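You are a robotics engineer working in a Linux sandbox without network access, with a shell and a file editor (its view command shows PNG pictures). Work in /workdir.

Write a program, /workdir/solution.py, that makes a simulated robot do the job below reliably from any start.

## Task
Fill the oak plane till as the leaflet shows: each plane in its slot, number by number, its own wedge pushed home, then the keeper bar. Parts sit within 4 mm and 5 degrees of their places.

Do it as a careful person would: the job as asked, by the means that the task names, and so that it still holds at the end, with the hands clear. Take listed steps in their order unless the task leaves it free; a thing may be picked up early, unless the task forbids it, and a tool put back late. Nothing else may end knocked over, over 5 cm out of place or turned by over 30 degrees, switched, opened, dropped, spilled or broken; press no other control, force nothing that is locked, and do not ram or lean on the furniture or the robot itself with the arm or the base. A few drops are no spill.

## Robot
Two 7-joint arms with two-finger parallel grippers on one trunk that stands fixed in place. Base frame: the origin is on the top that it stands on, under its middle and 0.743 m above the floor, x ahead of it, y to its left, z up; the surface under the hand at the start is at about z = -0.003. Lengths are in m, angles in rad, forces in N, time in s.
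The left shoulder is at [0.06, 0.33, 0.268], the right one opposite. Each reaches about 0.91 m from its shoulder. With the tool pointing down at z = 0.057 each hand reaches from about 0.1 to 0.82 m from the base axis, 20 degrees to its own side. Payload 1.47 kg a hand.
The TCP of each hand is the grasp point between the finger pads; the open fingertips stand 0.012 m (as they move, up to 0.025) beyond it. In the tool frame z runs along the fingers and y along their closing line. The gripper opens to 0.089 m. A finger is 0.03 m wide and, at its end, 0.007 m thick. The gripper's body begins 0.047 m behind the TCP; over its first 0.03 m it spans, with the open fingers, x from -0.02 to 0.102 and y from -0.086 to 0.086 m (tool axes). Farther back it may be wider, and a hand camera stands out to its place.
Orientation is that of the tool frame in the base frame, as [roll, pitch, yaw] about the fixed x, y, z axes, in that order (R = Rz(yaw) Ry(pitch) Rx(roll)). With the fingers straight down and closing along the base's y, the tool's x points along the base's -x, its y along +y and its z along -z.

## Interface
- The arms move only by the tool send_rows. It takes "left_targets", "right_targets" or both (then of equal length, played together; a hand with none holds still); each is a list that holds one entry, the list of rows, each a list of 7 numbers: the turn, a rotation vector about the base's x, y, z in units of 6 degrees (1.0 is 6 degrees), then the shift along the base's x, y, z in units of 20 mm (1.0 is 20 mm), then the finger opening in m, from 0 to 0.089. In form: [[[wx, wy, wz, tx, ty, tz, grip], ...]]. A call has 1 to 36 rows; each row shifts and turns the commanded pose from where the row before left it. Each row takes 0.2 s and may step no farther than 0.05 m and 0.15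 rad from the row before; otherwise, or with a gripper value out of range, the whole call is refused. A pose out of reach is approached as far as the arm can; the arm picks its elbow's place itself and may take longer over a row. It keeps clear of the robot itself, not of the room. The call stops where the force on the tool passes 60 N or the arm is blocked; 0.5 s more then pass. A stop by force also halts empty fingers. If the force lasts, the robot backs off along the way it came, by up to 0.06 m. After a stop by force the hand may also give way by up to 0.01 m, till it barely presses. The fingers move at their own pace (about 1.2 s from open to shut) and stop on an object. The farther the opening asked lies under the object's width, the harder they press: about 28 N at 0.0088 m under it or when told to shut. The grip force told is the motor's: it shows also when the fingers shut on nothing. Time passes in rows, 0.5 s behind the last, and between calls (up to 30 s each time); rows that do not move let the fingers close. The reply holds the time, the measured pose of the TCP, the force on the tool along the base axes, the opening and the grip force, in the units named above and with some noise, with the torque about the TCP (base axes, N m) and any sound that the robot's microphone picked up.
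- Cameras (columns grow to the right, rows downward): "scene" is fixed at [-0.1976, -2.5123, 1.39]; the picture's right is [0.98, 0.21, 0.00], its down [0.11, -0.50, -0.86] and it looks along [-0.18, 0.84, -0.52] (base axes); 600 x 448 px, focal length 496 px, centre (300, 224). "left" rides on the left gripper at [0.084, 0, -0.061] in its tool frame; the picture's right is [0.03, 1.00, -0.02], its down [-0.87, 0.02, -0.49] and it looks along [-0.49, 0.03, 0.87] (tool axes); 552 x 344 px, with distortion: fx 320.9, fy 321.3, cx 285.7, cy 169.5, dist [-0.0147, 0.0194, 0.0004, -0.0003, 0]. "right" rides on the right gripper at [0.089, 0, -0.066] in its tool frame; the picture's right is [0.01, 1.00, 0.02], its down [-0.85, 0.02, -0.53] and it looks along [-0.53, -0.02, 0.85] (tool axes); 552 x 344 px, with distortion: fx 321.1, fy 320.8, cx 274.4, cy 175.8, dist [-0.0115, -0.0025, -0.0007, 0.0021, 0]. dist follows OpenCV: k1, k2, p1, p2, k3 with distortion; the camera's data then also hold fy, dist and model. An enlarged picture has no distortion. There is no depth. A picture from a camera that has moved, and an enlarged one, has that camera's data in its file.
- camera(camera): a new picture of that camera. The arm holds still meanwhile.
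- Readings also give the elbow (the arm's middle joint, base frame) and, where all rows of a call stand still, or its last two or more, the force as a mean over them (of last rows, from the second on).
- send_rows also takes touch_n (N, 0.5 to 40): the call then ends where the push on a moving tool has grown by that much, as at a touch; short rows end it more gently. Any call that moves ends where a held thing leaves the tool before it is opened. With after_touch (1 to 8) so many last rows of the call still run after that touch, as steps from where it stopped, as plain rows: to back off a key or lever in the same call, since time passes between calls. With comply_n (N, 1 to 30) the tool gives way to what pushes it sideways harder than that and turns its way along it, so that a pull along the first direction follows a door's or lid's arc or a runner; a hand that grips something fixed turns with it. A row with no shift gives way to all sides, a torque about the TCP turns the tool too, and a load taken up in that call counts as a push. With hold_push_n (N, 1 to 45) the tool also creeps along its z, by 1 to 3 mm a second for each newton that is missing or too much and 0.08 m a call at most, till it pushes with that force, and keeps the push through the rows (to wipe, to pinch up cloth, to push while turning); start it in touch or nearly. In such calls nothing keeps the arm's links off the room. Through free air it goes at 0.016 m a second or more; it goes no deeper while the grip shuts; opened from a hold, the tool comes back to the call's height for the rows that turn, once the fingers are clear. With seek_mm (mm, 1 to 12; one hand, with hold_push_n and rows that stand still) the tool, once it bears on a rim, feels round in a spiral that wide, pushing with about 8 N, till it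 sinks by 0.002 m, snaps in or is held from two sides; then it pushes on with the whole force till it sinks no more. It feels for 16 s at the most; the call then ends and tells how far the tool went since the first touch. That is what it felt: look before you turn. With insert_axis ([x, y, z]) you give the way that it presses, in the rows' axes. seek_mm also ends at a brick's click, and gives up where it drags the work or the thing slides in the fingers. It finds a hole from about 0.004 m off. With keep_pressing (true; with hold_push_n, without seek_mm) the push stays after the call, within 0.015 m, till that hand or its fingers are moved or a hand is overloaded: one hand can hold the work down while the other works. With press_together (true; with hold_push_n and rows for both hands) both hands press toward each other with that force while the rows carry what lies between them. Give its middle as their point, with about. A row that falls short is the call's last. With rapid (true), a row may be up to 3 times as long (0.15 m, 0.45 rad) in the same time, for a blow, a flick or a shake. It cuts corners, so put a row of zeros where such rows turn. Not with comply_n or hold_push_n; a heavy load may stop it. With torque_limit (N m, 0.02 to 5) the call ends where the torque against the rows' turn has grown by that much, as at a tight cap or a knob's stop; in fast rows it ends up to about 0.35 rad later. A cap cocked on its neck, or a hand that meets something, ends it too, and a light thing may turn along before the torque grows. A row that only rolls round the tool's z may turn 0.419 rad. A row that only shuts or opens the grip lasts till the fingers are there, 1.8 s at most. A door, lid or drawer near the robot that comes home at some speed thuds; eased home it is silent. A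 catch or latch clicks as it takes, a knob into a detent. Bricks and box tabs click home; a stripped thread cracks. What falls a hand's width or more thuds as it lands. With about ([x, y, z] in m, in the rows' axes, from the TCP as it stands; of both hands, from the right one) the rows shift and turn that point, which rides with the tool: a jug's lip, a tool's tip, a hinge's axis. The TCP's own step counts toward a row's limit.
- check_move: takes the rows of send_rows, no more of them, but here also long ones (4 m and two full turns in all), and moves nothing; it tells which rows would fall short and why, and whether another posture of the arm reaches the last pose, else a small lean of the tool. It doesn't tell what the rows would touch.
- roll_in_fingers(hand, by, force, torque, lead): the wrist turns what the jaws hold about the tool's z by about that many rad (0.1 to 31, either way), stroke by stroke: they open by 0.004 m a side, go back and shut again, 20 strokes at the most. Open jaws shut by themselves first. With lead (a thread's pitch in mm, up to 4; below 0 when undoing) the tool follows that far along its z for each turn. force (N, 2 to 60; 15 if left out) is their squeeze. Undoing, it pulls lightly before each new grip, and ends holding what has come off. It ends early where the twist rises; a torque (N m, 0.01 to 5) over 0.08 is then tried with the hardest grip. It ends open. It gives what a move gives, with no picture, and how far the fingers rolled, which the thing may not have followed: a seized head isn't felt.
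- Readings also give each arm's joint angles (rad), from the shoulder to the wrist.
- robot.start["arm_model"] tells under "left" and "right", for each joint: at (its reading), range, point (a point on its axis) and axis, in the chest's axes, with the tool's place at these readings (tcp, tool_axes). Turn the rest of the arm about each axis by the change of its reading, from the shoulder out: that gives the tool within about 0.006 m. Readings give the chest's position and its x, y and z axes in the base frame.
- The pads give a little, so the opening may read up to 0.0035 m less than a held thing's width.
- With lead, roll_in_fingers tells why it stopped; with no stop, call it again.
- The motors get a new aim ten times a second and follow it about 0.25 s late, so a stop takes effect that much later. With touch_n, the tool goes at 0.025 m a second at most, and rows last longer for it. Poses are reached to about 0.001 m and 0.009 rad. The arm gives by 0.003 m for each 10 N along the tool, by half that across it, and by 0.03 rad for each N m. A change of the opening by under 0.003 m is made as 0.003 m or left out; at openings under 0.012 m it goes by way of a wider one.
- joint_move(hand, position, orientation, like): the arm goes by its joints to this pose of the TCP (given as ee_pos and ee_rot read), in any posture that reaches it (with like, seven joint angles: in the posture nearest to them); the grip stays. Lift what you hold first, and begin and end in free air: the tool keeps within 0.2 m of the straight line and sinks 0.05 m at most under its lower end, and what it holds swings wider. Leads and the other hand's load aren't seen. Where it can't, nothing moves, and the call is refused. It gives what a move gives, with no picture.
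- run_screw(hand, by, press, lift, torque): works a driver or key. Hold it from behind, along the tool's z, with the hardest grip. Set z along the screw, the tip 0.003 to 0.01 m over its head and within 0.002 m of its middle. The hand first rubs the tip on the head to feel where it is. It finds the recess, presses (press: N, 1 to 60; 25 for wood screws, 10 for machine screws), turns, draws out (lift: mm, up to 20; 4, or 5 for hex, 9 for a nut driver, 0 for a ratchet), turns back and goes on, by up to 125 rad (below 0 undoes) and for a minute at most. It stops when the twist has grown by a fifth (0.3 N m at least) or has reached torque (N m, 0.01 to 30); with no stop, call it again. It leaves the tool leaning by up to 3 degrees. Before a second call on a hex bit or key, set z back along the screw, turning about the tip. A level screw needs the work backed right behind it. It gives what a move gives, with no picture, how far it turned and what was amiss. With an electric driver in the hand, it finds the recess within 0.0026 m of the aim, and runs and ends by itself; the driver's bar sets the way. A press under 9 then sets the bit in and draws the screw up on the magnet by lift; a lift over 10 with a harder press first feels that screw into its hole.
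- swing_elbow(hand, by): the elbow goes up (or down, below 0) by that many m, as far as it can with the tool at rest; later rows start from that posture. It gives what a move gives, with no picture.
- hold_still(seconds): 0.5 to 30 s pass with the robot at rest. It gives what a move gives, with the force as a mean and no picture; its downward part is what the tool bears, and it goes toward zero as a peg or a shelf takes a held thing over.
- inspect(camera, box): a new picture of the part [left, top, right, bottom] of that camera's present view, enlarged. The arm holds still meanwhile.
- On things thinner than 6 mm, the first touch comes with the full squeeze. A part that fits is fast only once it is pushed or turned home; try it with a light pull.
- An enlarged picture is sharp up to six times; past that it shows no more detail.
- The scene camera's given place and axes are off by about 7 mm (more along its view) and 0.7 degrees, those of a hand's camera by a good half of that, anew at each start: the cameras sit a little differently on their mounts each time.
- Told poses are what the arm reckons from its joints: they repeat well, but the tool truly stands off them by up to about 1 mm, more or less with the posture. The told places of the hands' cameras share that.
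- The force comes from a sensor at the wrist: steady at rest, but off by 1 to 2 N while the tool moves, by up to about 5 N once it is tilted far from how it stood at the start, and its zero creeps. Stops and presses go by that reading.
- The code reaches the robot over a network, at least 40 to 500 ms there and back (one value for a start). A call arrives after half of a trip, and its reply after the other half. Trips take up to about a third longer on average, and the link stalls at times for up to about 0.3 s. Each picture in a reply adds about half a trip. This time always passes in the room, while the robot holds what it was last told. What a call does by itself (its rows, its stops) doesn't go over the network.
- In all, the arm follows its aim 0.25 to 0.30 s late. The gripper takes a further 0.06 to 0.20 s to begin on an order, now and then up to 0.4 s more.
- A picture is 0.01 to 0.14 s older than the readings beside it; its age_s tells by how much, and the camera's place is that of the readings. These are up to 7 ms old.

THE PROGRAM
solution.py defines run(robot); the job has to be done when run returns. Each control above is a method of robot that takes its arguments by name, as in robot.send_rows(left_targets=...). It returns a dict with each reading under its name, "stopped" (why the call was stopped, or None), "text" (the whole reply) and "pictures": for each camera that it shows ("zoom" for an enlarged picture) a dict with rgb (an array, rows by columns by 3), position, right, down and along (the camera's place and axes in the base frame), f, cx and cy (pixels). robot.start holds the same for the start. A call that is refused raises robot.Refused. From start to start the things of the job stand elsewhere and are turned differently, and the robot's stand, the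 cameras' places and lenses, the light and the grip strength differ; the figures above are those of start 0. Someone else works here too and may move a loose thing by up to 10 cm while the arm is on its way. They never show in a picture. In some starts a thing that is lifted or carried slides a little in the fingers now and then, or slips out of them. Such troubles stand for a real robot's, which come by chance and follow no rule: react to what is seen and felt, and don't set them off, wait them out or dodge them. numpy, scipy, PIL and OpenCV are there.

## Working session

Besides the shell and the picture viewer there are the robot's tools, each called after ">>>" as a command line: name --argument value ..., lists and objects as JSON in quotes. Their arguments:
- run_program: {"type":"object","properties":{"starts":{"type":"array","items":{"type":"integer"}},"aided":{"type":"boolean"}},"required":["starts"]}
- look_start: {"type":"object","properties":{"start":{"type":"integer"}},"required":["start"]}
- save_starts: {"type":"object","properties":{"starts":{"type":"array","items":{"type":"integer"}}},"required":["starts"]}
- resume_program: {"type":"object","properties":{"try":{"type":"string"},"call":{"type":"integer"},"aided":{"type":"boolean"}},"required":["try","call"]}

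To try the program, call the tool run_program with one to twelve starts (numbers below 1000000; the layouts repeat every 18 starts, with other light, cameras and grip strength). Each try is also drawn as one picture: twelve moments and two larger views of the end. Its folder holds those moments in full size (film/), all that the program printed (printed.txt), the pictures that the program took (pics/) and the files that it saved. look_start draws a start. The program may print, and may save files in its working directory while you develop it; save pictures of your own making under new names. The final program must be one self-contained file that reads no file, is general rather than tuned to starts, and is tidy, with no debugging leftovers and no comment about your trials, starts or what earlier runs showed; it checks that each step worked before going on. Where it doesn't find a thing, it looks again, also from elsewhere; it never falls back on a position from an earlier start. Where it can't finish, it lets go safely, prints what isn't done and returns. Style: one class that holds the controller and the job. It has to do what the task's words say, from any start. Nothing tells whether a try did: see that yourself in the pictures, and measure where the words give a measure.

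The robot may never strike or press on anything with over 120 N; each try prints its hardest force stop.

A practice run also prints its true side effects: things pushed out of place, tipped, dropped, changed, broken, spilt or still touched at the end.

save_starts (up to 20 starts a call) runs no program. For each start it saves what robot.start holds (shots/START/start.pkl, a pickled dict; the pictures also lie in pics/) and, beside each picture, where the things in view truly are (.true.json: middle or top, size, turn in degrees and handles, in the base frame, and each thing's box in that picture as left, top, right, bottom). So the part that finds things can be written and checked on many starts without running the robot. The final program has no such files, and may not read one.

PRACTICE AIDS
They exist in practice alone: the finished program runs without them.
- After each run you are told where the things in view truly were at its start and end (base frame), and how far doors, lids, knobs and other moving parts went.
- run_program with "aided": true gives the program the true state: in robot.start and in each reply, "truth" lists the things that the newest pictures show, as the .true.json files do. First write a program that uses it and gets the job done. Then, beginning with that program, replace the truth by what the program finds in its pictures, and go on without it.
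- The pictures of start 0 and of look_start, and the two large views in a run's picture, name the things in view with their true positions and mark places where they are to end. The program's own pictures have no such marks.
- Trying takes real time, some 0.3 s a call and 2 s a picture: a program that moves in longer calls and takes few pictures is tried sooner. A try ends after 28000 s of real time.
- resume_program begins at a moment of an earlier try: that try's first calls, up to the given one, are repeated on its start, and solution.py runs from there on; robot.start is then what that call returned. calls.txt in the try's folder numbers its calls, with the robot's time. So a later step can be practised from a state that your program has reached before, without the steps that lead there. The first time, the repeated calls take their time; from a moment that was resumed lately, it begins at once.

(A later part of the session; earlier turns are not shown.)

View /tmp/a.png

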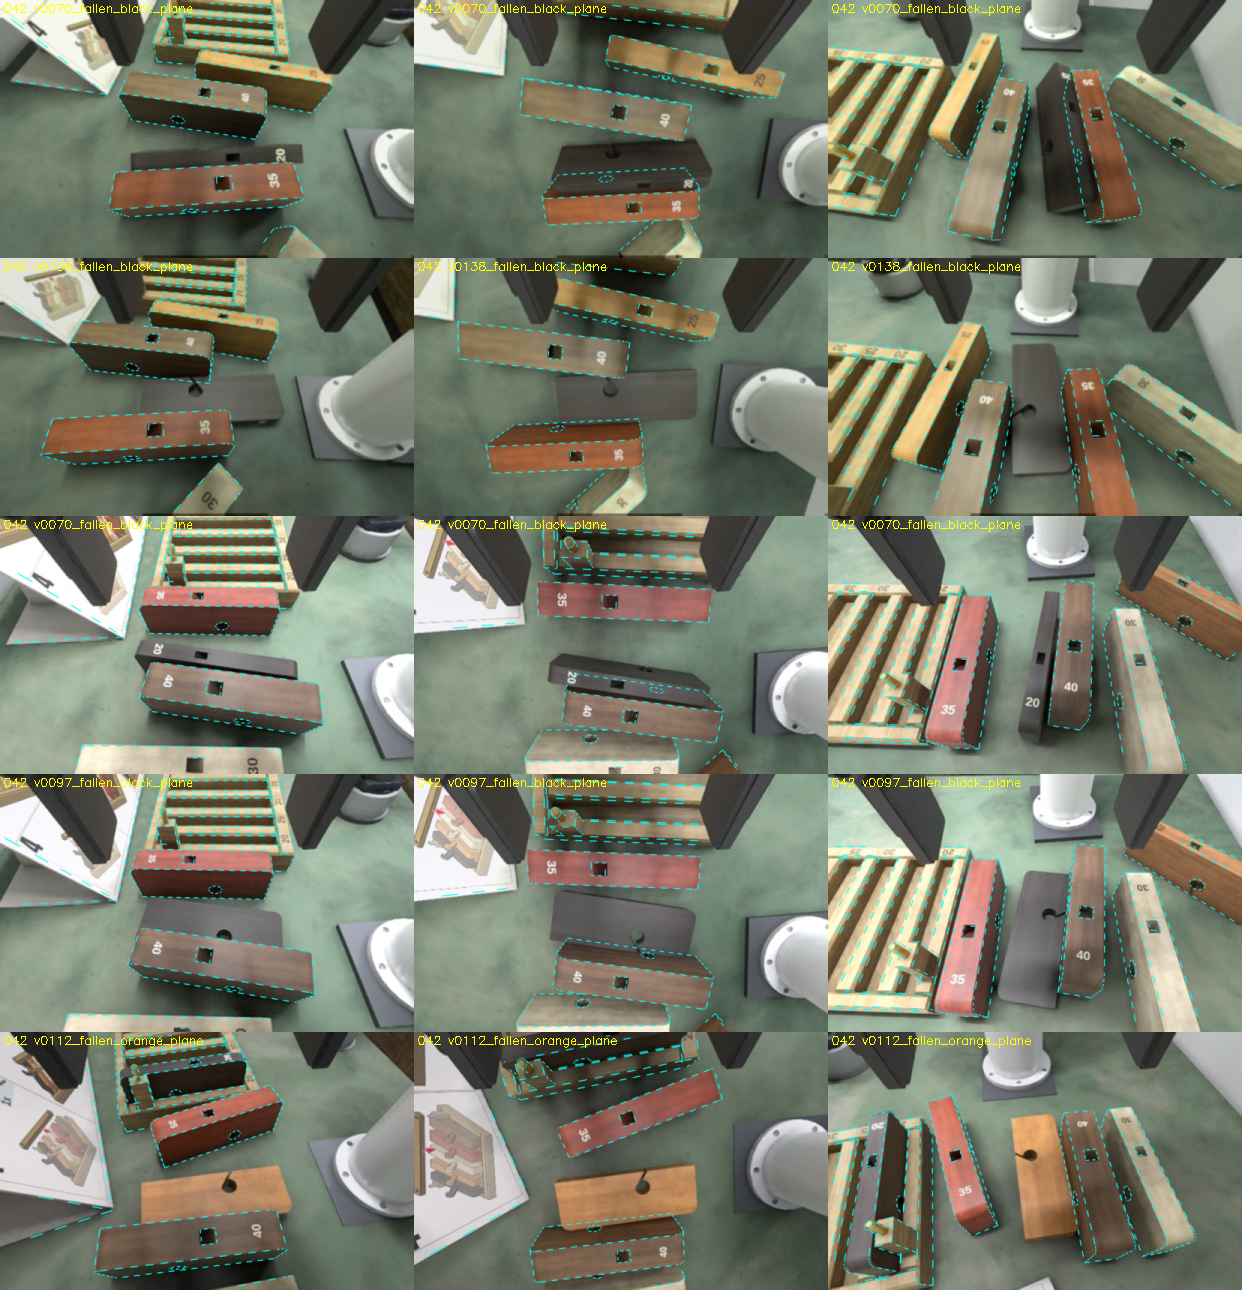

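```bash
cd /workdir && ls src dev && wc -l src/*.py && cat src/a_*.py
```

```text
dev:
ba.py
base.py
build.py
cal0.pkl
cal18.pkl
e1.py
e30.py
e31.py
e32.py
e33.py
e34.py
e35.py
e36.py
e40.py
e41.py
e42.py
e43.py
e44.py
ed.py
edge.py
lg.py
lg.sh
log.py
meas.py
mont.py
noise.py
off.py
phys.py
raw.py
raw2.py
resume.py
resume.txt
see.py
selfcol.py
src_016
src_038
stats.py
stress.py
t1.py
t10.py
t11.py
t12.py
t13.py
t14.py
t15.py
t16.py
t17.py
t18.py
t19.py
t2.py
t20.py
t21.py
t22.py
t23.py
t24.py
t25.py
t26.py
t27.py
t28.py
t29.py
t3.py
t30.py
t31.py
t32.py
t33.py
t4.py
t5.py
t6.py
t7.py
t8.py
t9.py
tillfit.pkl
top.py
tr.py
walls.pkl
wstat.py
x1.py

src:
a_geometry.py
b_pictures.py
c_arms.py
d_seeing.py
e_finding.py
f_job.py
   373 src/a_geometry.py
   258 src/b_pictures.py
   306 src/c_arms.py
   180 src/d_seeing.py
   246 src/e_finding.py
   652 src/f_job.py
  2015 total
"""Fills the oak plane till: the five planes, their wedges, then the keeper bar.

Things are found by fitting edge models of them to the pictures of the hand cameras. Poses are
4 x 4 matrices in the base frame. The drawings are in mm at nominal size; their common scale,
the height of the top and the errors of the cameras are measured anew at each start.
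"""
import itertools
from contextlib import contextmanager, suppress
from functools import partial
from types import SimpleNamespace as Record

import cv2
import numpy as np
from scipy.spatial.transform import Rotation

MM = 0.001
DEG = np.pi / 180
HANDS = ("left", "right")
UP = np.array([0.0, 0.0, 1.0])
DOWN = np.diag([-1.0, 1.0, -1.0])
WIDE_OPEN = 0.089
MAST = (-0.06, 0.0)
REACH = 0.85
CEILING = 0.3
LEAST_ELBOW_BEND = 0.95
LEAST_WRIST_BEND = 0.3
MOST_FOREARM_TWIST = 2.1
HOVER = 0.022
LIFT = 0.04
GIVE = 0.0003
WALL_MARGIN = 0.005
OVERHANG = 0.03
UPPER_ARM_SPHERES = 4
HAND_SPHERES = 7
ATTEMPTS = 8

# The share of a thing's edges that a picture has to show, and the score that counts as a find.
SEEN = {"plane": 0.5, "wedge": 0.5, "keeper": 0.5, "till": 0.4}
SURE = 0.65
FOUND = 0.72

# From where the free hand watches a part go in: distance, yaw from straight across, and tilt.
VIEWS = {"plane": (0.3, 0, 45), "wedge": (0.28, 15, 50), "keeper": (0.36, 35, 45)}

# Grips: their places along the part and their depths (mm), each with how little it is liked, and their leans.
GRIPS = {"plane": ({along: abs(along) / 20 for along in range(-60, 61, 12)}, {24: 0, 18: 0.7, 13: 2.5, 6: 5}, range(-30, 31, 15)),
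         "wedge": ({4: 0, 22: 2, 38: 4}, {13: 0}, range(-40, 51, 10)),
         "blade": ({40: 0, 55: 0.5, 70: 1.5}, {13: 0, 8: 2}, range(-45, 31, 15)),
         "head": ({2: 0, 12: 1}, {13: 0, 9: 1.5, 6: 3}, range(-30, 31, 15)),
         "keeper": ({along: abs(along) / 12 for along in range(-80, 81, 20)}, {18: 0, 9: 2}, range(-30, 31, 15))}

# Planes: x runs from the heel, which bears the number, to the toe; z = 0 is the sole.
COLOURS = ("black", "orange", "cream", "red", "brown")
PLANE_WIDTHS = (20, 25, 30, 35, 40)
PLANE_HEIGHT = 68
MORTISE = (-24.0, -8.8)
BED_MOUTH = -22.0
BED_ANGLE = 55 * DEG

# Wedges: x runs from the middle of the head to the tip; z = 0 is the edge that lies on the bed.
WEDGE_WIDTHS = (8, 9.5, 11, 12.5, 14)
WEDGE_REACH = 108
HEAD_RADIUS = 11
HOME_DEPTH = 62.3
GROOVE_FLOOR = 8
GROOVE_PITCH = 42
REST_TOP = 14

# Till: x runs from the numbered rail to the pins, y to the left; z = 0 is its foot.
SLOT_X = 3.2
SLOT_Y = (108.0, 64.0, 15.0, -39.0, -98.0)
SLOT_FLOOR = 20
TILL_RIM = 42
POST_TOP = 88.7
PIN = (71.2, 128.8, 112)
KEEPER_HEIGHT = 14

# How parts may lie: rolls and pitches (degrees), heights of the lowest point (mm), and the spread of a fit.
STANDING = Record(rolls=(0,), pitches=(0,), heights=(0,), spread=(2, 2, 0.5, 0, 0, 1))
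SHELVED = Record(rolls=(0,), pitches=(0,), heights=(0, GROOVE_FLOOR), spread=STANDING.spread)
FALLEN = Record(rolls=(0, 90, -90, 180), pitches=(0,), spread=STANDING.spread,
                heights=(0, GROOVE_FLOOR, REST_TOP, TILL_RIM, SLOT_FLOOR + PLANE_HEIGHT))
LEANING = Record(rolls=range(-150, 181, 30), pitches=(0, 8, -8, 20, -20), heights=(0, REST_TOP), spread=(2, 2, 4, 8, 4, 1))

# Colours against the green mat, as logarithms (red / green, green / blue, brightness), and their spread.
TINTS = {"black": ((0.21, -0.11, -0.7), (0.05, 0.08, 0.42)), "orange": ((0.55, 0.26, 0.05), (0.08, 0.17, 0.4)),
         "cream": ((0.24, 0.0, 0.55), (0.05, 0.07, 0.35)), "red": ((0.8, -0.02, -0.1), (0.11, 0.18, 0.3)),
         "brown": ((0.38, 0.01, -0.12), (0.06, 0.1, 0.3)), "oak": ((0.32, 0.08, 0.3), (0.05, 0.08, 0.3)),
         "paper": ((0.16, -0.22, 0.7), (0.06, 0.1, 0.3)), "mat": ((0, 0, 0), (0.05, 0.08, 0.4))}


# ---------------------------------------------------------------- geometry

def turn(vector):
    return cv2.Rodrigues(np.asarray(vector, float))[0]


def turn_of(matrix):
    return cv2.Rodrigues(matrix[:3, :3])[0].ravel()


def frame(position=(0, 0, 0), rotation=np.eye(3)):
    pose = np.eye(4)
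    pose[:3, :3] = rotation
    pose[:3, 3] = position
    return pose


def level(position, yaw):
    return frame(position, turn(yaw * UP))


def moved(pose, shift):
    return frame(pose[:3, 3] + shift, pose[:3, :3])


def raised(pose, height):
    return moved(pose, max(height - pose[2, 3], 0) * UP)


def close(first, second, millimetres, degrees):
    difference = inverse(first) @ second
    return norm(difference[:3, 3]) < millimetres * MM and norm(turn_of(difference)) < degrees * DEG


def inverse(pose):
    return np.linalg.inv(pose)


def apply(pose, points):
    return np.asarray(points) @ pose[:3, :3].T + pose[:3, 3]


def heading(pose):
    return np.arctan2(pose[1, 0], pose[0, 0])


def wrap(angle):
    return (angle + np.pi) % (2 * np.pi) - np.pi


def norm(vectors):
    return np.linalg.norm(vectors, axis=-1)


def nudge(change):
    """A pose from three shifts and a rotation vector."""
    return frame(change[:3], turn(change[3:6]))


def pointing(yaw, lean=0.0):
    """The tool's orientation: its camera trails along yaw, and its fingers lean ahead by lean."""
    return turn(yaw * UP) @ turn([0, -lean, 0]) @ DOWN


def lean_and_yaw(pose):
    """Splits the tool's orientation into a lean from straight down (rotation vector) and a yaw."""
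    axis = np.cross(-UP, pose[:3, 2])
    lean = axis / max(norm(axis), 1e-9) * np.arctan2(norm(axis), -pose[2, 2])
    return lean, heading(turn(-lean) @ pose[:3, :3] @ DOWN)


def between(start, goal, step, angle=0.14, spin=0.0, bow=0.0, eased=False):
    """Tool poses along a line, ends included. It may bow out along x; the yaw turns by the angle nearest to spin."""
    (lean, yaw), (last_lean, last_yaw) = lean_and_yaw(start), lean_and_yaw(goal)
    shift, tip, spin = (goal - start)[:3, 3], last_lean - lean, spin + wrap(last_yaw - yaw - spin)
    count = max(norm(abs(shift) + [np.pi * abs(bow), 0, 0]) / step, (norm(tip) + abs(spin)) / angle, 0.5)
    shares = np.linspace(0, 1, int(np.ceil(count)) + 1)
    if eased:
        shares = np.r_[0, np.cumsum(np.convolve(np.diff(shares), np.ones(3) / 3))]
    return np.array([frame(start[:3, 3] + t * shift + [bow * np.sin(np.pi * t), 0, 0],
                           turn(lean + t * tip) @ pointing(yaw + t * spin)) for t in shares])


def way_out(tool):
    """The most upward direction in which the fingers slide off what lies between them."""
    way = UP - tool[2, 1] * tool[:3, 1]
    return way / norm(way)


def as_spheres(points):
    return np.c_[points, np.zeros(len(points))]


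def other_hand(hand):
    return HANDS[1 - HANDS.index(hand)]


def carried(poses, spheres):
    """Where spheres that ride with the tool are at each of its poses."""
    centres = spheres[:, :3] @ poses[:, :3, :3].transpose(0, 2, 1) + poses[:, None, :3, 3]
    return np.dstack([centres, np.tile(spheres[:, 3], (len(poses), 1))])


# ---------------------------------------------------------------- shapes

def rectangle(left, right, low, high):
    return [(left, low), (right, low), (right, high), (left, high)]


def arc(x, y, radius, first, last, count):
    angles = np.linspace(first, last, count) * DEG
    return [(x + radius * np.cos(a), y + radius * np.sin(a)) for a in angles]


def prism(outline, axis, low, high):
    """A convex, anticlockwise outline drawn out along an axis.

    Gives its edges (two ends and the normals of the two faces) and its bounding planes.
    """
    corners = np.insert(np.array(outline, float), axis, 0, axis=1)
    sides = np.roll(outline, -1, axis=0) - np.array(outline)
    normals = np.insert(sides[:, ::-1] * [1, -1] / norm(sides)[:, None], axis, 0, axis=1)
    along = np.eye(3)[axis]
    low, high = sorted((low, high))
    edges = []
    for i, (a, b) in enumerate(zip(corners, np.roll(corners, -1, axis=0))):
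        edges.append([a + low * along, b + low * along, normals[i], -along])
        edges.append([a + high * along, b + high * along, normals[i], along])
        edges.append([a + low * along, a + high * along, normals[i], normals[i - 1]])
    planes = np.vstack([np.c_[normals, (normals * corners).sum(1)], [*along, high], [*-along, -low]])
    return np.array(edges), planes


def box(x, y, z):
    return prism(rectangle(*sorted(x), *sorted(y)), 2, *z)


def marking(outline, axis, height):
    """The rim of a hole in the face that lies at that height along the axis."""
    corners = np.insert(np.array(outline, float), axis, height, axis=1)
    normal = np.eye(3)[axis] * np.sign(height)
    return np.array([[a, b, normal, normal / 2] for a, b in zip(corners, np.roll(corners, -1, axis=0))])


def make_shape(prisms, markings=(), scale=1.0, step=10):
    """Joins prisms into a shape in metres: long lines, short edges, convex solids and points inside."""
    lines = np.concatenate([edges for edges, _ in prisms] + list(markings))
    pieces = []
    for a, b, first, second in lines:
        cuts = np.linspace(a, b, int(np.ceil(norm(b - a) / step)) + 1)
        pieces += [[p, q, first, second] for p, q in zip(cuts, cuts[1:])]
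    edges = np.array(pieces)
    for _, planes in prisms:
        for out, back in ((2, 3), (3, 2)):
            beside = edges[:, :2].mean(1) + 0.3 * edges[:, out] - 0.05 * edges[:, back]
            edges = edges[(beside @ planes[:, :3].T > planes[:, 3]).any(1)]
    edges[:, :2] *= scale * MM
    lines[:, :2] *= scale * MM
    points = edges[:, :2].mean(1)
    low, high = lines[:, 0].min(0), lines[:, 0].max(0)
    solids = [planes * [1, 1, 1, scale * MM] for _, planes in prisms]
    inside = low + (high - low) * (np.arange(1, 200)[:, None] * [0.8192, 0.6710, 0.5497] % 1)
    return Record(edges=edges, lines=lines, points=points, middle=(low + high) / 2, size=high - low,
                  solids=solids, core=inside[clearance(inside, solids) < -1.5 * MM][:24])


def till_shape(scale):
    rim, floor, neck = TILL_RIM, SLOT_FLOOR, TILL_RIM - 4
    front, back, side = SLOT_X - 96.4, SLOT_X + 96.4, 138
    prisms = [box((-114.3, 114.3), (-side, side), (0, floor)),
              prism([(-114.3, floor), (front, floor), (front, neck), (front - 2.5, rim), (-114.3, rim)],
                    1, -side, side),
              prism([(back, floor), (114.3, floor), (114.3, rim), (back + 2.5, rim), (back, neck)],
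                    1, -side, side)]
    slots = [(y - width / 2 - 0.8, y + width / 2 + 0.8) for y, width in zip(SLOT_Y, PLANE_WIDTHS)]
    for right, left in zip([s[1] for s in slots] + [-side], [side] + [s[0] for s in slots]):
        outline = [(right, floor), (left, floor)]
        outline += [(left, rim)] if left == side else [(left, neck), (left - 2.5, rim)]
        outline += [(right, rim)] if right == -side else [(right + 2.5, rim), (right, neck)]
        prisms.append(prism(outline, 0, front, back))
    for sign in (1, -1):
        prisms.append(box((PIN[0] - 12, PIN[0] + 12), (sign * 121.8, sign * 136.3), (rim, POST_TOP)))
        prisms.append(prism(arc(PIN[0], sign * PIN[1], 4, 0, 336, 15), 2, POST_TOP, PIN[2] - 2.5))
    floors = [marking(rectangle(front, back, *slot), 2, floor) for slot in slots]
    return make_shape(prisms, floors, scale, step=20)


def plane_shape(index, scale):
    half, slit, top = PLANE_WIDTHS[index] / 2, WEDGE_WIDTHS[index] / 2 + 0.55, PLANE_HEIGHT
    outline = [(-95, 0), (95, 0)] + arc(87, top - 8, 8, 0, 90, 5) + arc(-81, top - 14, 14, 90, 180, 5)
    holes = [marking(rectangle(*MORTISE, -slit, slit), 2, top)]
    holes += [marking(arc(20, 23, 10, 0, 315, 8), 1, y) for y in (half, -half)]
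    return make_shape([prism(outline, 1, -half, half)], holes, scale, step=14)


def wedge_shape(index, scale):
    half = WEDGE_WIDTHS[index] / 2
    outlines = ([(25.3, 0), (WEDGE_REACH, 0), (WEDGE_REACH, 1.9), (25.3, 16.4)], rectangle(0, 25.3, 0, 11.4),
                arc(0, HEAD_RADIUS, HEAD_RADIUS, -90, 247.5, 16))
    return make_shape([prism(outline, 1, -half, half) for outline in outlines], scale=scale)


def keeper_shape(scale):
    outline = (arc(139, 8, 4, 0, 90, 5) + arc(-139, 8, 4, 90, 180, 5)
               + arc(-139, -8, 4, 180, 270, 5) + arc(139, -8, 4, 270, 360, 5))
    holes = [marking(arc(x, 0, 4.8, 0, 330, 12), 2, z)
             for x in (PIN[1], -PIN[1]) for z in (KEEPER_HEIGHT, -0.01)]
    return make_shape([prism(outline, 2, 0, KEEPER_HEIGHT)], holes, scale, step=16)


def leaflet_shape(_scale):
    """The leaflet on its stand, which has one size; x runs from its lower edge to the back."""
    return make_shape([prism([(0, 0), (193, 0), (135, 265)], 1, -210, 210)], step=30)


def fingertip(opening):
    """How far the fingertips stand beyond the TCP: the fingers swing on links."""
    return np.sqrt(0.055 ** 2 - (opening / 2 - 0.009) ** 2) - 0.030


def finger_shape(opening):
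    """The front ends of the fingers in the tool frame: a pad on a plate, either side."""
    tip, gap = fingertip(opening) / MM, opening / MM / 2
    prisms = []
    for half, end, radius, inner, outer in ((15, tip - 1, 2.5, 0.1, 1.4), (16, tip, 3, 1.4, 7.1)):
        outline = ([(-half, tip - 20), (half, tip - 20)] + arc(half - radius, end - radius, radius, 0, 90, 5)
                   + arc(radius - half, end - radius, radius, 90, 180, 5))
        prisms += [prism(outline, 1, sign * (gap + inner), sign * (gap + outer)) for sign in (1, -1)]
    shape = make_shape(prisms, step=4.1)
    shape.edges = shape.edges[shape.points[:, 2] > (tip - 19) * MM]
    return shape


def finger_boxes(opening):
    """Boxes that cover the fingers in a picture."""
    tip, gap = fingertip(opening), opening / 2
    return [box((-0.017, 0.018), (sign * (gap - 0.0005), sign * (gap + thick)), (-0.07, end))
            for sign in (1, -1) for thick, end in ((0.009, tip + 0.001), (0.016, tip - 0.010), (0.04, tip - 0.04))]


def finger_solids(opening):
    return [planes for _, planes in finger_boxes(opening)]


def hand_spheres(opening, camera):
    """Spheres (x, y, z, radius) in the tool frame that stand for the fingers, gripper and camera."""
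    tip, gap = fingertip(opening), opening / 2
    half = [(x, y, tip - depth, 0) for depth in np.arange(0, 0.051, 0.005)
            for x in np.linspace(-1, 1, 5) * (0.016 if depth else 0.014) for y in (gap, gap + 0.007 + 0.5 * depth)]
    half += [(x, gap + 0.016, tip - depth, 0) for depth in (0.008, 0.013) for x in (-0.008, 0, 0.008)]
    half += [(0, gap + 0.024, tip - 0.061, 0.02), (0, gap / 2 + 0.035, -0.075, 0.024), (0, 0.02, -0.1, 0.04)]
    middle = [(0, 0, -0.135, 0.042), (0, 0, -0.17, 0.044), (0, 0, -0.205, 0.047), (0, 0, -0.24, 0.052),
              (-0.045, 0, -0.1, 0.026), (*apply(camera, [0, 0, -0.008]), 0.02), (0.07, 0, -0.1, 0.018)]
    return np.vstack([half, np.array(half) * [1, -1, 1, 1], middle])


def arm_spheres(poses, places, radii=(0.055, 0.055, 0.055)):
    """Coarse spheres along an upper arm, forearm, wrist and hand, for each of the arm's postures."""
    links = ((1, 2, UPPER_ARM_SPHERES), (3, 5, 7), (5, 6, 2))
    arm = [np.insert(np.linspace(places[:, a], places[:, b], count, axis=1), 3, radius, axis=2)
           for (a, b, count), radius in zip(links, radii)]
    hand = np.array([(0, 0, -0.24, 0.05), (0, 0, -0.17, 0.045), (0, 0, -0.11, 0.05), (0.085, 0, -0.075, 0.025),
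                     (0, 0.04, -0.055, 0.03), (0, -0.04, -0.055, 0.03), (0, 0, -0.01, 0.025)])
    return np.hstack(arm + [carried(poses, hand)])


def clearance(points, solids):
    """How far each point lies outside the solids, or a little less; below zero inside."""
    return np.min([(points @ s[:, :3].T - s[:, 3]).max(-1) for s in solids], axis=0)


def hidden(points, eye, solids):
    """Which points have one of the solids between them and the eye."""
    blocked = np.zeros(len(points), bool)
    for planes in solids:
        near = points @ planes[:, :3].T - planes[:, 3] + 0.2 * MM
        far = eye @ planes[:, :3].T - planes[:, 3] + 0.2 * MM
        crossing = near / (near - far - 1e-12)
        enters = np.where(near > far, crossing, 0).max(1).clip(0, None)
        blocked |= enters < np.where(near <= far, crossing, 1).min(1).clip(None, 1)
    return blocked
```

```bash
cd /workdir && cat src/b_*.py
```

```text
# ---------------------------------------------------------------- pictures

def told_pose(picture):
    axes = np.array([picture["right"], picture["down"], picture["along"]]).T
    return frame(picture["position"], Rotation.from_matrix(axes).as_matrix())


def make_view(picture, **details):
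    """A picture freed of distortion and grain, with its camera's data."""
    focal = np.array([picture["f"], picture.get("fy", picture["f"])], np.float32)
    centre = np.array([picture["cx"], picture["cy"]], np.float32) - 0.5
    image = np.asarray(picture["rgb"], np.float32)
    if "dist" in picture:
        lens = np.array([[focal[0], 0, centre[0]], [0, focal[1], centre[1]], [0, 0, 1]], float)
        maps = cv2.initUndistortRectifyMap(lens, np.array(picture["dist"]), None, lens, image.shape[1::-1], cv2.CV_32FC1)
        image = cv2.remap(image, *maps, cv2.INTER_CUBIC, borderMode=cv2.BORDER_REPLICATE).clip(0, 255)
    return Record(image=cv2.GaussianBlur(image, (0, 0), 0.7), focal=focal, centre=centre,
                  told=told_pose(picture), **details)


def project(view, points):
    """Pixels of points that are given in the camera's frame."""
    return points[..., :2] / np.maximum(points[..., 2:], 1e-3) * view.focal + view.centre


def in_picture(view, pixels):
    return ((pixels > 3) & (pixels < np.array(view.image.shape[1::-1]) - 4)).all(-1)


def sample(image, pixels):
    grid = pixels.reshape(-1, pixels.shape[-2], 2).astype(np.float32)
    values = cv2.remap(image, grid, None, cv2.INTER_LINEAR, borderMode=cv2.BORDER_REPLICATE)
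    return values.reshape(pixels.shape[:-1] + image.shape[2:])


def greenness(colours):
    return np.log(colours + 10) @ [-0.5, 1, -0.5]


def unobstructed(view, points, screens):
    """Which points of the camera's frame are seen; screens are solids with their poses there."""
    seen = in_picture(view, project(view, points))
    for solids, pose in screens:
        back = inverse(pose)
        seen[seen] = ~hidden(apply(back, points[seen]), back[:3, 3], solids)
    return seen


def facing(edges, eye):
    """Which edges show from the eye: creases on the near side, rounded faces at their outline."""
    sides = np.einsum("ij,ikj->ik", eye - edges[:, :2].mean(1), edges[:, 2:]) > 0
    rounded = (edges[:, 2] * edges[:, 3]).sum(1) > 0.9
    return np.where(rounded, sides[:, 0] ^ sides[:, 1], sides.any(1))


def visible_edges(view, shape, pose, screens):
    """The ends of the short edges that are seen of a shape at that pose in the camera's frame."""
    eye = inverse(pose)[:3, 3]
    ends = shape.edges[facing(shape.edges, eye), :2]
    pixels = project(view, apply(pose, ends))
    ends = ends[in_picture(view, pixels).all(1) & (norm(pixels[:, 1] - pixels[:, 0]) > 0.7)]
    ends = ends[~hidden(ends.mean(1), eye, shape.solids)]
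    return ends[unobstructed(view, apply(pose, ends.reshape(-1, 3)), screens).reshape(-1, 2).all(1)]


def firmness(contrast):
    """From a relative change of colour per pixel to a belief in an edge, 0 to 1."""
    return contrast ** 2 / (contrast ** 2 + 0.035 ** 2)


def scan(view, pixels, reach):
    """Looks for edges of the picture across each short edge, up to reach pixels either way.

    Edges of a rare direction, such as the ends of a long part, get more weight.
    """
    run = pixels[:, 1] - pixels[:, 0]
    normals = run[:, ::-1] * [-1, 1] / norm(run)[:, None]
    steps = np.arange(-np.ceil(reach) - 2, np.ceil(reach) + 3)
    along = np.linspace(0.1, 0.9, 7)[:, None, None]
    grid = pixels[:, :1, None] + run[:, None, None] * along + normals[:, None, None] * steps[:, None]
    profile = sample(view.image, grid).mean(1)
    slope = norm(profile[:, 2:] - profile[:, :-2]) / 2
    before, here, after = slope[:, :-2], slope[:, 1:-1], slope[:, 2:]
    peak = (here > before) & (here >= after)
    offsets = steps[2:-2] + peak * 0.5 * (before - after) / np.minimum(before - 2 * here + after, -1e-6)
    weights = np.minimum(norm(run), 6) / 6
    directions = normals.T * weights @ normals / weights.sum() + 0.1 * np.eye(2)
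    return Record(normals=normals, offsets=offsets, lengths=norm(run),
                  weights=weights * 0.7 * (normals @ inverse(directions) * normals).sum(1),
                  belief=peak * firmness(here / (profile[:, 2:-2].mean(2) + 25)))


def best_shift(scans, slopes, random):
    """A random search for the change of parameters that lays most edges on edges of the pictures."""
    count = slopes[0].shape[1]
    tries = np.zeros((1, count))
    for width in (1.2, 0.4, 0.15):
        tries = np.repeat(tries, 600 // len(tries), axis=0)
        tries[1:] += width * random.standard_normal((len(tries) - 1, count))
        score, total = np.zeros(len(tries)), 0.0
        for found, slope in zip(scans, slopes):
            size = found.belief.shape[1]
            blur = max(0.8, 0.25 * width * np.median(norm(slope)))
            table = cv2.GaussianBlur(found.belief, (0, 1), blur) * blur * 2.5
            columns = np.rint(tries @ slope.T + size // 2).astype(int).clip(0, size - 1)
            score += np.minimum(table, 1)[np.arange(len(slope)), columns] @ found.weights
            total += found.weights.sum()
        tries = tries[np.argsort(0.002 * (tries ** 2).sum(1) - score / total)[:12]]
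    return tries[0]


def align(place, spread, reaches, searches=0):
    """Finds the parameters that lay shapes on their pictures.

    place(parameters) lists (view, shape, pose in the camera's frame, screens); spread is how far
    each parameter is expected to be off. Random searches come first, then one robust
    least-squares step for each reach, the distance in mm within which an edge is looked for.
    """
    spread = np.asarray(spread, float)
    basis = np.diag(spread)[spread > 0]
    state = np.zeros(len(basis))
    random = np.random.default_rng(0)
    for reach in [None] * searches + list(reaches):
        nudged = [place(state @ basis + 1e-3 * row) for row in basis]
        scans, slopes, rows = [], [], []
        for k, (view, shape, pose, screens) in enumerate(place(state @ basis)):
            ends = visible_edges(view, shape, pose, screens)
            if len(ends) < 3:
                continue
            points = apply(pose, ends)
            pixels = project(view, points)
            motion = np.stack([project(view, apply(n[k][2], ends)).mean(1) - pixels.mean(1) for n in nudged], 1) * 1e3
            if reach is None:
                span = min(3 * np.sqrt((motion ** 2).sum((1, 2))).mean() + 2, 150)
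            else:
                span = max(1.6, reach * MM * view.focal[0] / points[..., 2].mean())
            found = scan(view, pixels, span)
            scans.append(found)
            slopes.append((motion * found.normals[:, None]).sum(2))
            nearest = np.arange(len(ends)), (found.belief * np.exp(-(found.offsets / span) ** 2)).argmax(1)
            weights = found.belief[nearest] * np.minimum(found.lengths, 12) / 12
            rows.append(np.c_[found.offsets[nearest], weights, np.full(len(ends), span / 2)])
        if not scans:
            break
        if reach is None:
            state += best_shift(scans, slopes, random)
            continue
        slope, (offsets, weights, tolerance) = np.vstack(slopes), np.vstack(rows).T
        step = np.zeros_like(state)
        for _ in range(5):
            weighted = slope.T * weights / (1 + ((slope @ step - offsets) / tolerance) ** 2) ** 2
            step = np.linalg.solve(weighted @ slope + np.eye(len(state)), weighted @ offsets - state)
        state += step
    return state @ basis


def support(placed, tolerance=1.0):
    """The share of the visible edges that the pictures show within tolerance mm, and their amount."""
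    found_weight, total = 0.0, 0.0
    for view, shape, pose, screens in placed:
        points = apply(pose, visible_edges(view, shape, pose, screens))
        if len(points):
            span = max(1.0, tolerance * MM * view.focal[0] / points[..., 2].mean())
            found = scan(view, project(view, points), 2 * span)
            found_weight += (found.belief * np.exp(-0.5 * (found.offsets / span) ** 2)).max(1) @ found.weights
            total += found.weights.sum()
    return found_weight / (total + 3), total


def prepare_search(view):
    """Adds the picture's straight lines, its edges in eight directions and its likeness to each colour."""
    tone = np.log(view.image + 20)
    red, green, blue = cv2.split(tone)
    segments = [np.zeros((0, 2, 2))]
    for channel in (130 * (tone.mean(2) - 3.7), 128 + 300 * (red - green), 128 + 250 * (green - blue)):
        lines = cv2.createLineSegmentDetector(quant=1.0).detect(channel.clip(0, 255).astype(np.uint8))[0]
        if lines is not None:
            segments.append(lines.reshape(-1, 2, 2))
    view.segments = np.concatenate(segments)
    smooth = cv2.GaussianBlur(view.image, (0, 0), 0.8)
    shade = 8 * (smooth.mean(2, keepdims=True) + 25)
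    across, down = (cv2.Sobel(smooth, cv2.CV_32F, *order) / shade for order in ((1, 0), (0, 1)))
    slopes = [norm(np.cos(a) * across + np.sin(a) * down) for a in np.arange(8, dtype=np.float32) * np.pi / 8]
    view.edge_maps = np.array([cv2.dilate(firmness((slopes[k - 4] - slopes[k]).clip(0, None)), np.ones((3, 3)))
                               for k in range(8)])
    tint = np.log(view.image + 5) @ np.array([[1, -1, 0], [0, 1, -1], [1 / 3] * 3], np.float32).T
    green = greenness(view.image)
    tint -= np.median(tint[green >= min(0.6 * np.percentile(green, 97), green.max())], axis=0)
    view.likeness = {colour: np.exp(-(tint - np.float32(middle)) ** 2 @ np.float32(spread) ** -2 / 8)
                     for colour, (middle, spread) in TINTS.items()}
    return view


def rays_of_lines(view, camera):
    """The directions, in the base frame, to both ends of the picture's straight lines."""
    rays = np.dstack([(view.segments - view.centre) / view.focal, np.ones((len(view.segments), 2))])
    rays = rays @ camera[:3, :3].T
    return rays[(rays[..., 2] < -0.3).all(1)]


def poses_on_lines(view, camera, shape, rest, step):
    """Poses, resting like rest, in which a long edge of the shape lies on a line of the picture."""
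    rays, eye, places = rays_of_lines(view, camera), camera[:3, 3], [np.zeros((0, 3))]
    lengths = norm(shape.lines[:, 1] - shape.lines[:, 0])
    for line in shape.lines[lengths > 0.8 * lengths.max()]:
        ends, normals = apply(rest, line[:2]), line[2:] @ rest[:3, :3].T
        length = norm((ends[1] - ends[0])[:2])
        for pair in (rays, rays[:, ::-1]):
            hits = eye[:2] + pair[..., :2] * ((ends[:, 2] - eye[2]) / pair[..., 2])[..., None]
            hits = hits @ [1, 1j]
            seen = abs(hits[:, 1] - hits[:, 0])
            way = (hits[:, 1] - hits[:, 0]) / seen
            spin = way * length / ((ends[1] - ends[0]) @ [1, 1j, 0])
            toward = (eye @ [1, 1j, 0] - hits.mean(1)) / spin
            toward = np.c_[toward.real, toward.imag, np.full(len(toward), eye[2] - ends[0, 2])]
            keep = (seen > 0.3 * length) & (seen < 1.7 * length) & (toward @ normals.T > 0).any(1)
            slides = np.arange(-0.4 * length, 0.4 * length, step)
            origin = (hits.mean(1) - spin * (ends.mean(0) @ [1, 1j, 0]))[:, None] + way[:, None] * slides
            keep = keep[:, None] & (abs(slides) < abs(length - seen)[:, None] / 2 + 2 * step)
            places.append(np.c_[origin[keep].real, origin[keep].imag, np.angle(spin)[keep.nonzero()[0]]])
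    places = np.vstack(places)
    places = places[np.unique(np.rint(places / (step / 2, step / 2, 0.02)) @ [1e7, 1e3, 1], return_index=True)[1]]
    poses = np.tile(np.eye(4), (len(places), 1, 1))
    poses[:, 0, 0] = poses[:, 1, 1] = np.cos(places[:, 2])
    poses[:, 1, 0], poses[:, 0, 1] = np.sin(places[:, 2]), -np.sin(places[:, 2])
    poses[:, :2, 3] = places[:, :2]
    return poses @ rest


def pixels_at(view, poses, points):
    """The pixels of a shape's points for each of many poses in the camera's frame."""
    poses, points = poses.astype(np.float32), points.astype(np.float32)
    return project(view, points @ poses[:, :3, :3].transpose(0, 2, 1) + poses[:, None, :3, 3])


def cells(view, pixels):
    column, row = np.moveaxis((pixels + 0.5).clip(0, np.array(view.image.shape[1::-1], np.float32) - 1), -1, 0)
    return row.astype(int), column.astype(int)


def tint_votes(view, poses, thing):
    """For each pose how many points of the thing show in its colour, and how many are in view."""
    cell = cells(view, pixels_at(view, poses, thing.shape.core))
    return np.array([(view.likeness[thing.colour][cell] * view.free[cell]).sum(1), view.free[cell].sum(1)])


def edge_votes(view, poses, thing):
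    """For each pose how many edges of the thing show in the picture, and how many should."""
    edges = thing.shape.edges[(thing.shape.edges[:, 2] * thing.shape.edges[:, 3]).sum(1) < 0.9]
    edges = edges[np.random.default_rng(0).permutation(len(edges))[:120]]
    first, second = (pixels_at(view, poses, edges[:, k]) for k in (0, 1))
    run, cell = second - first, cells(view, (first + second) / 2)
    direction = np.rint(np.arctan2(run[..., 1], run[..., 0]) * 8 / np.pi).astype(int) % 8
    eyes = inverse(poses)[:, :3, 3]
    front = [eyes @ edges[:, k].T > (edges[:, 0] * edges[:, k]).sum(1) for k in (2, 3)]
    weights = (front[0] | front[1]) * view.free[cell] * np.minimum(np.hypot(run[..., 0], run[..., 1]), 6) / 6
    return np.array([(view.edge_maps[(direction, *cell)] * weights).sum(1), weights.sum(1)])
```

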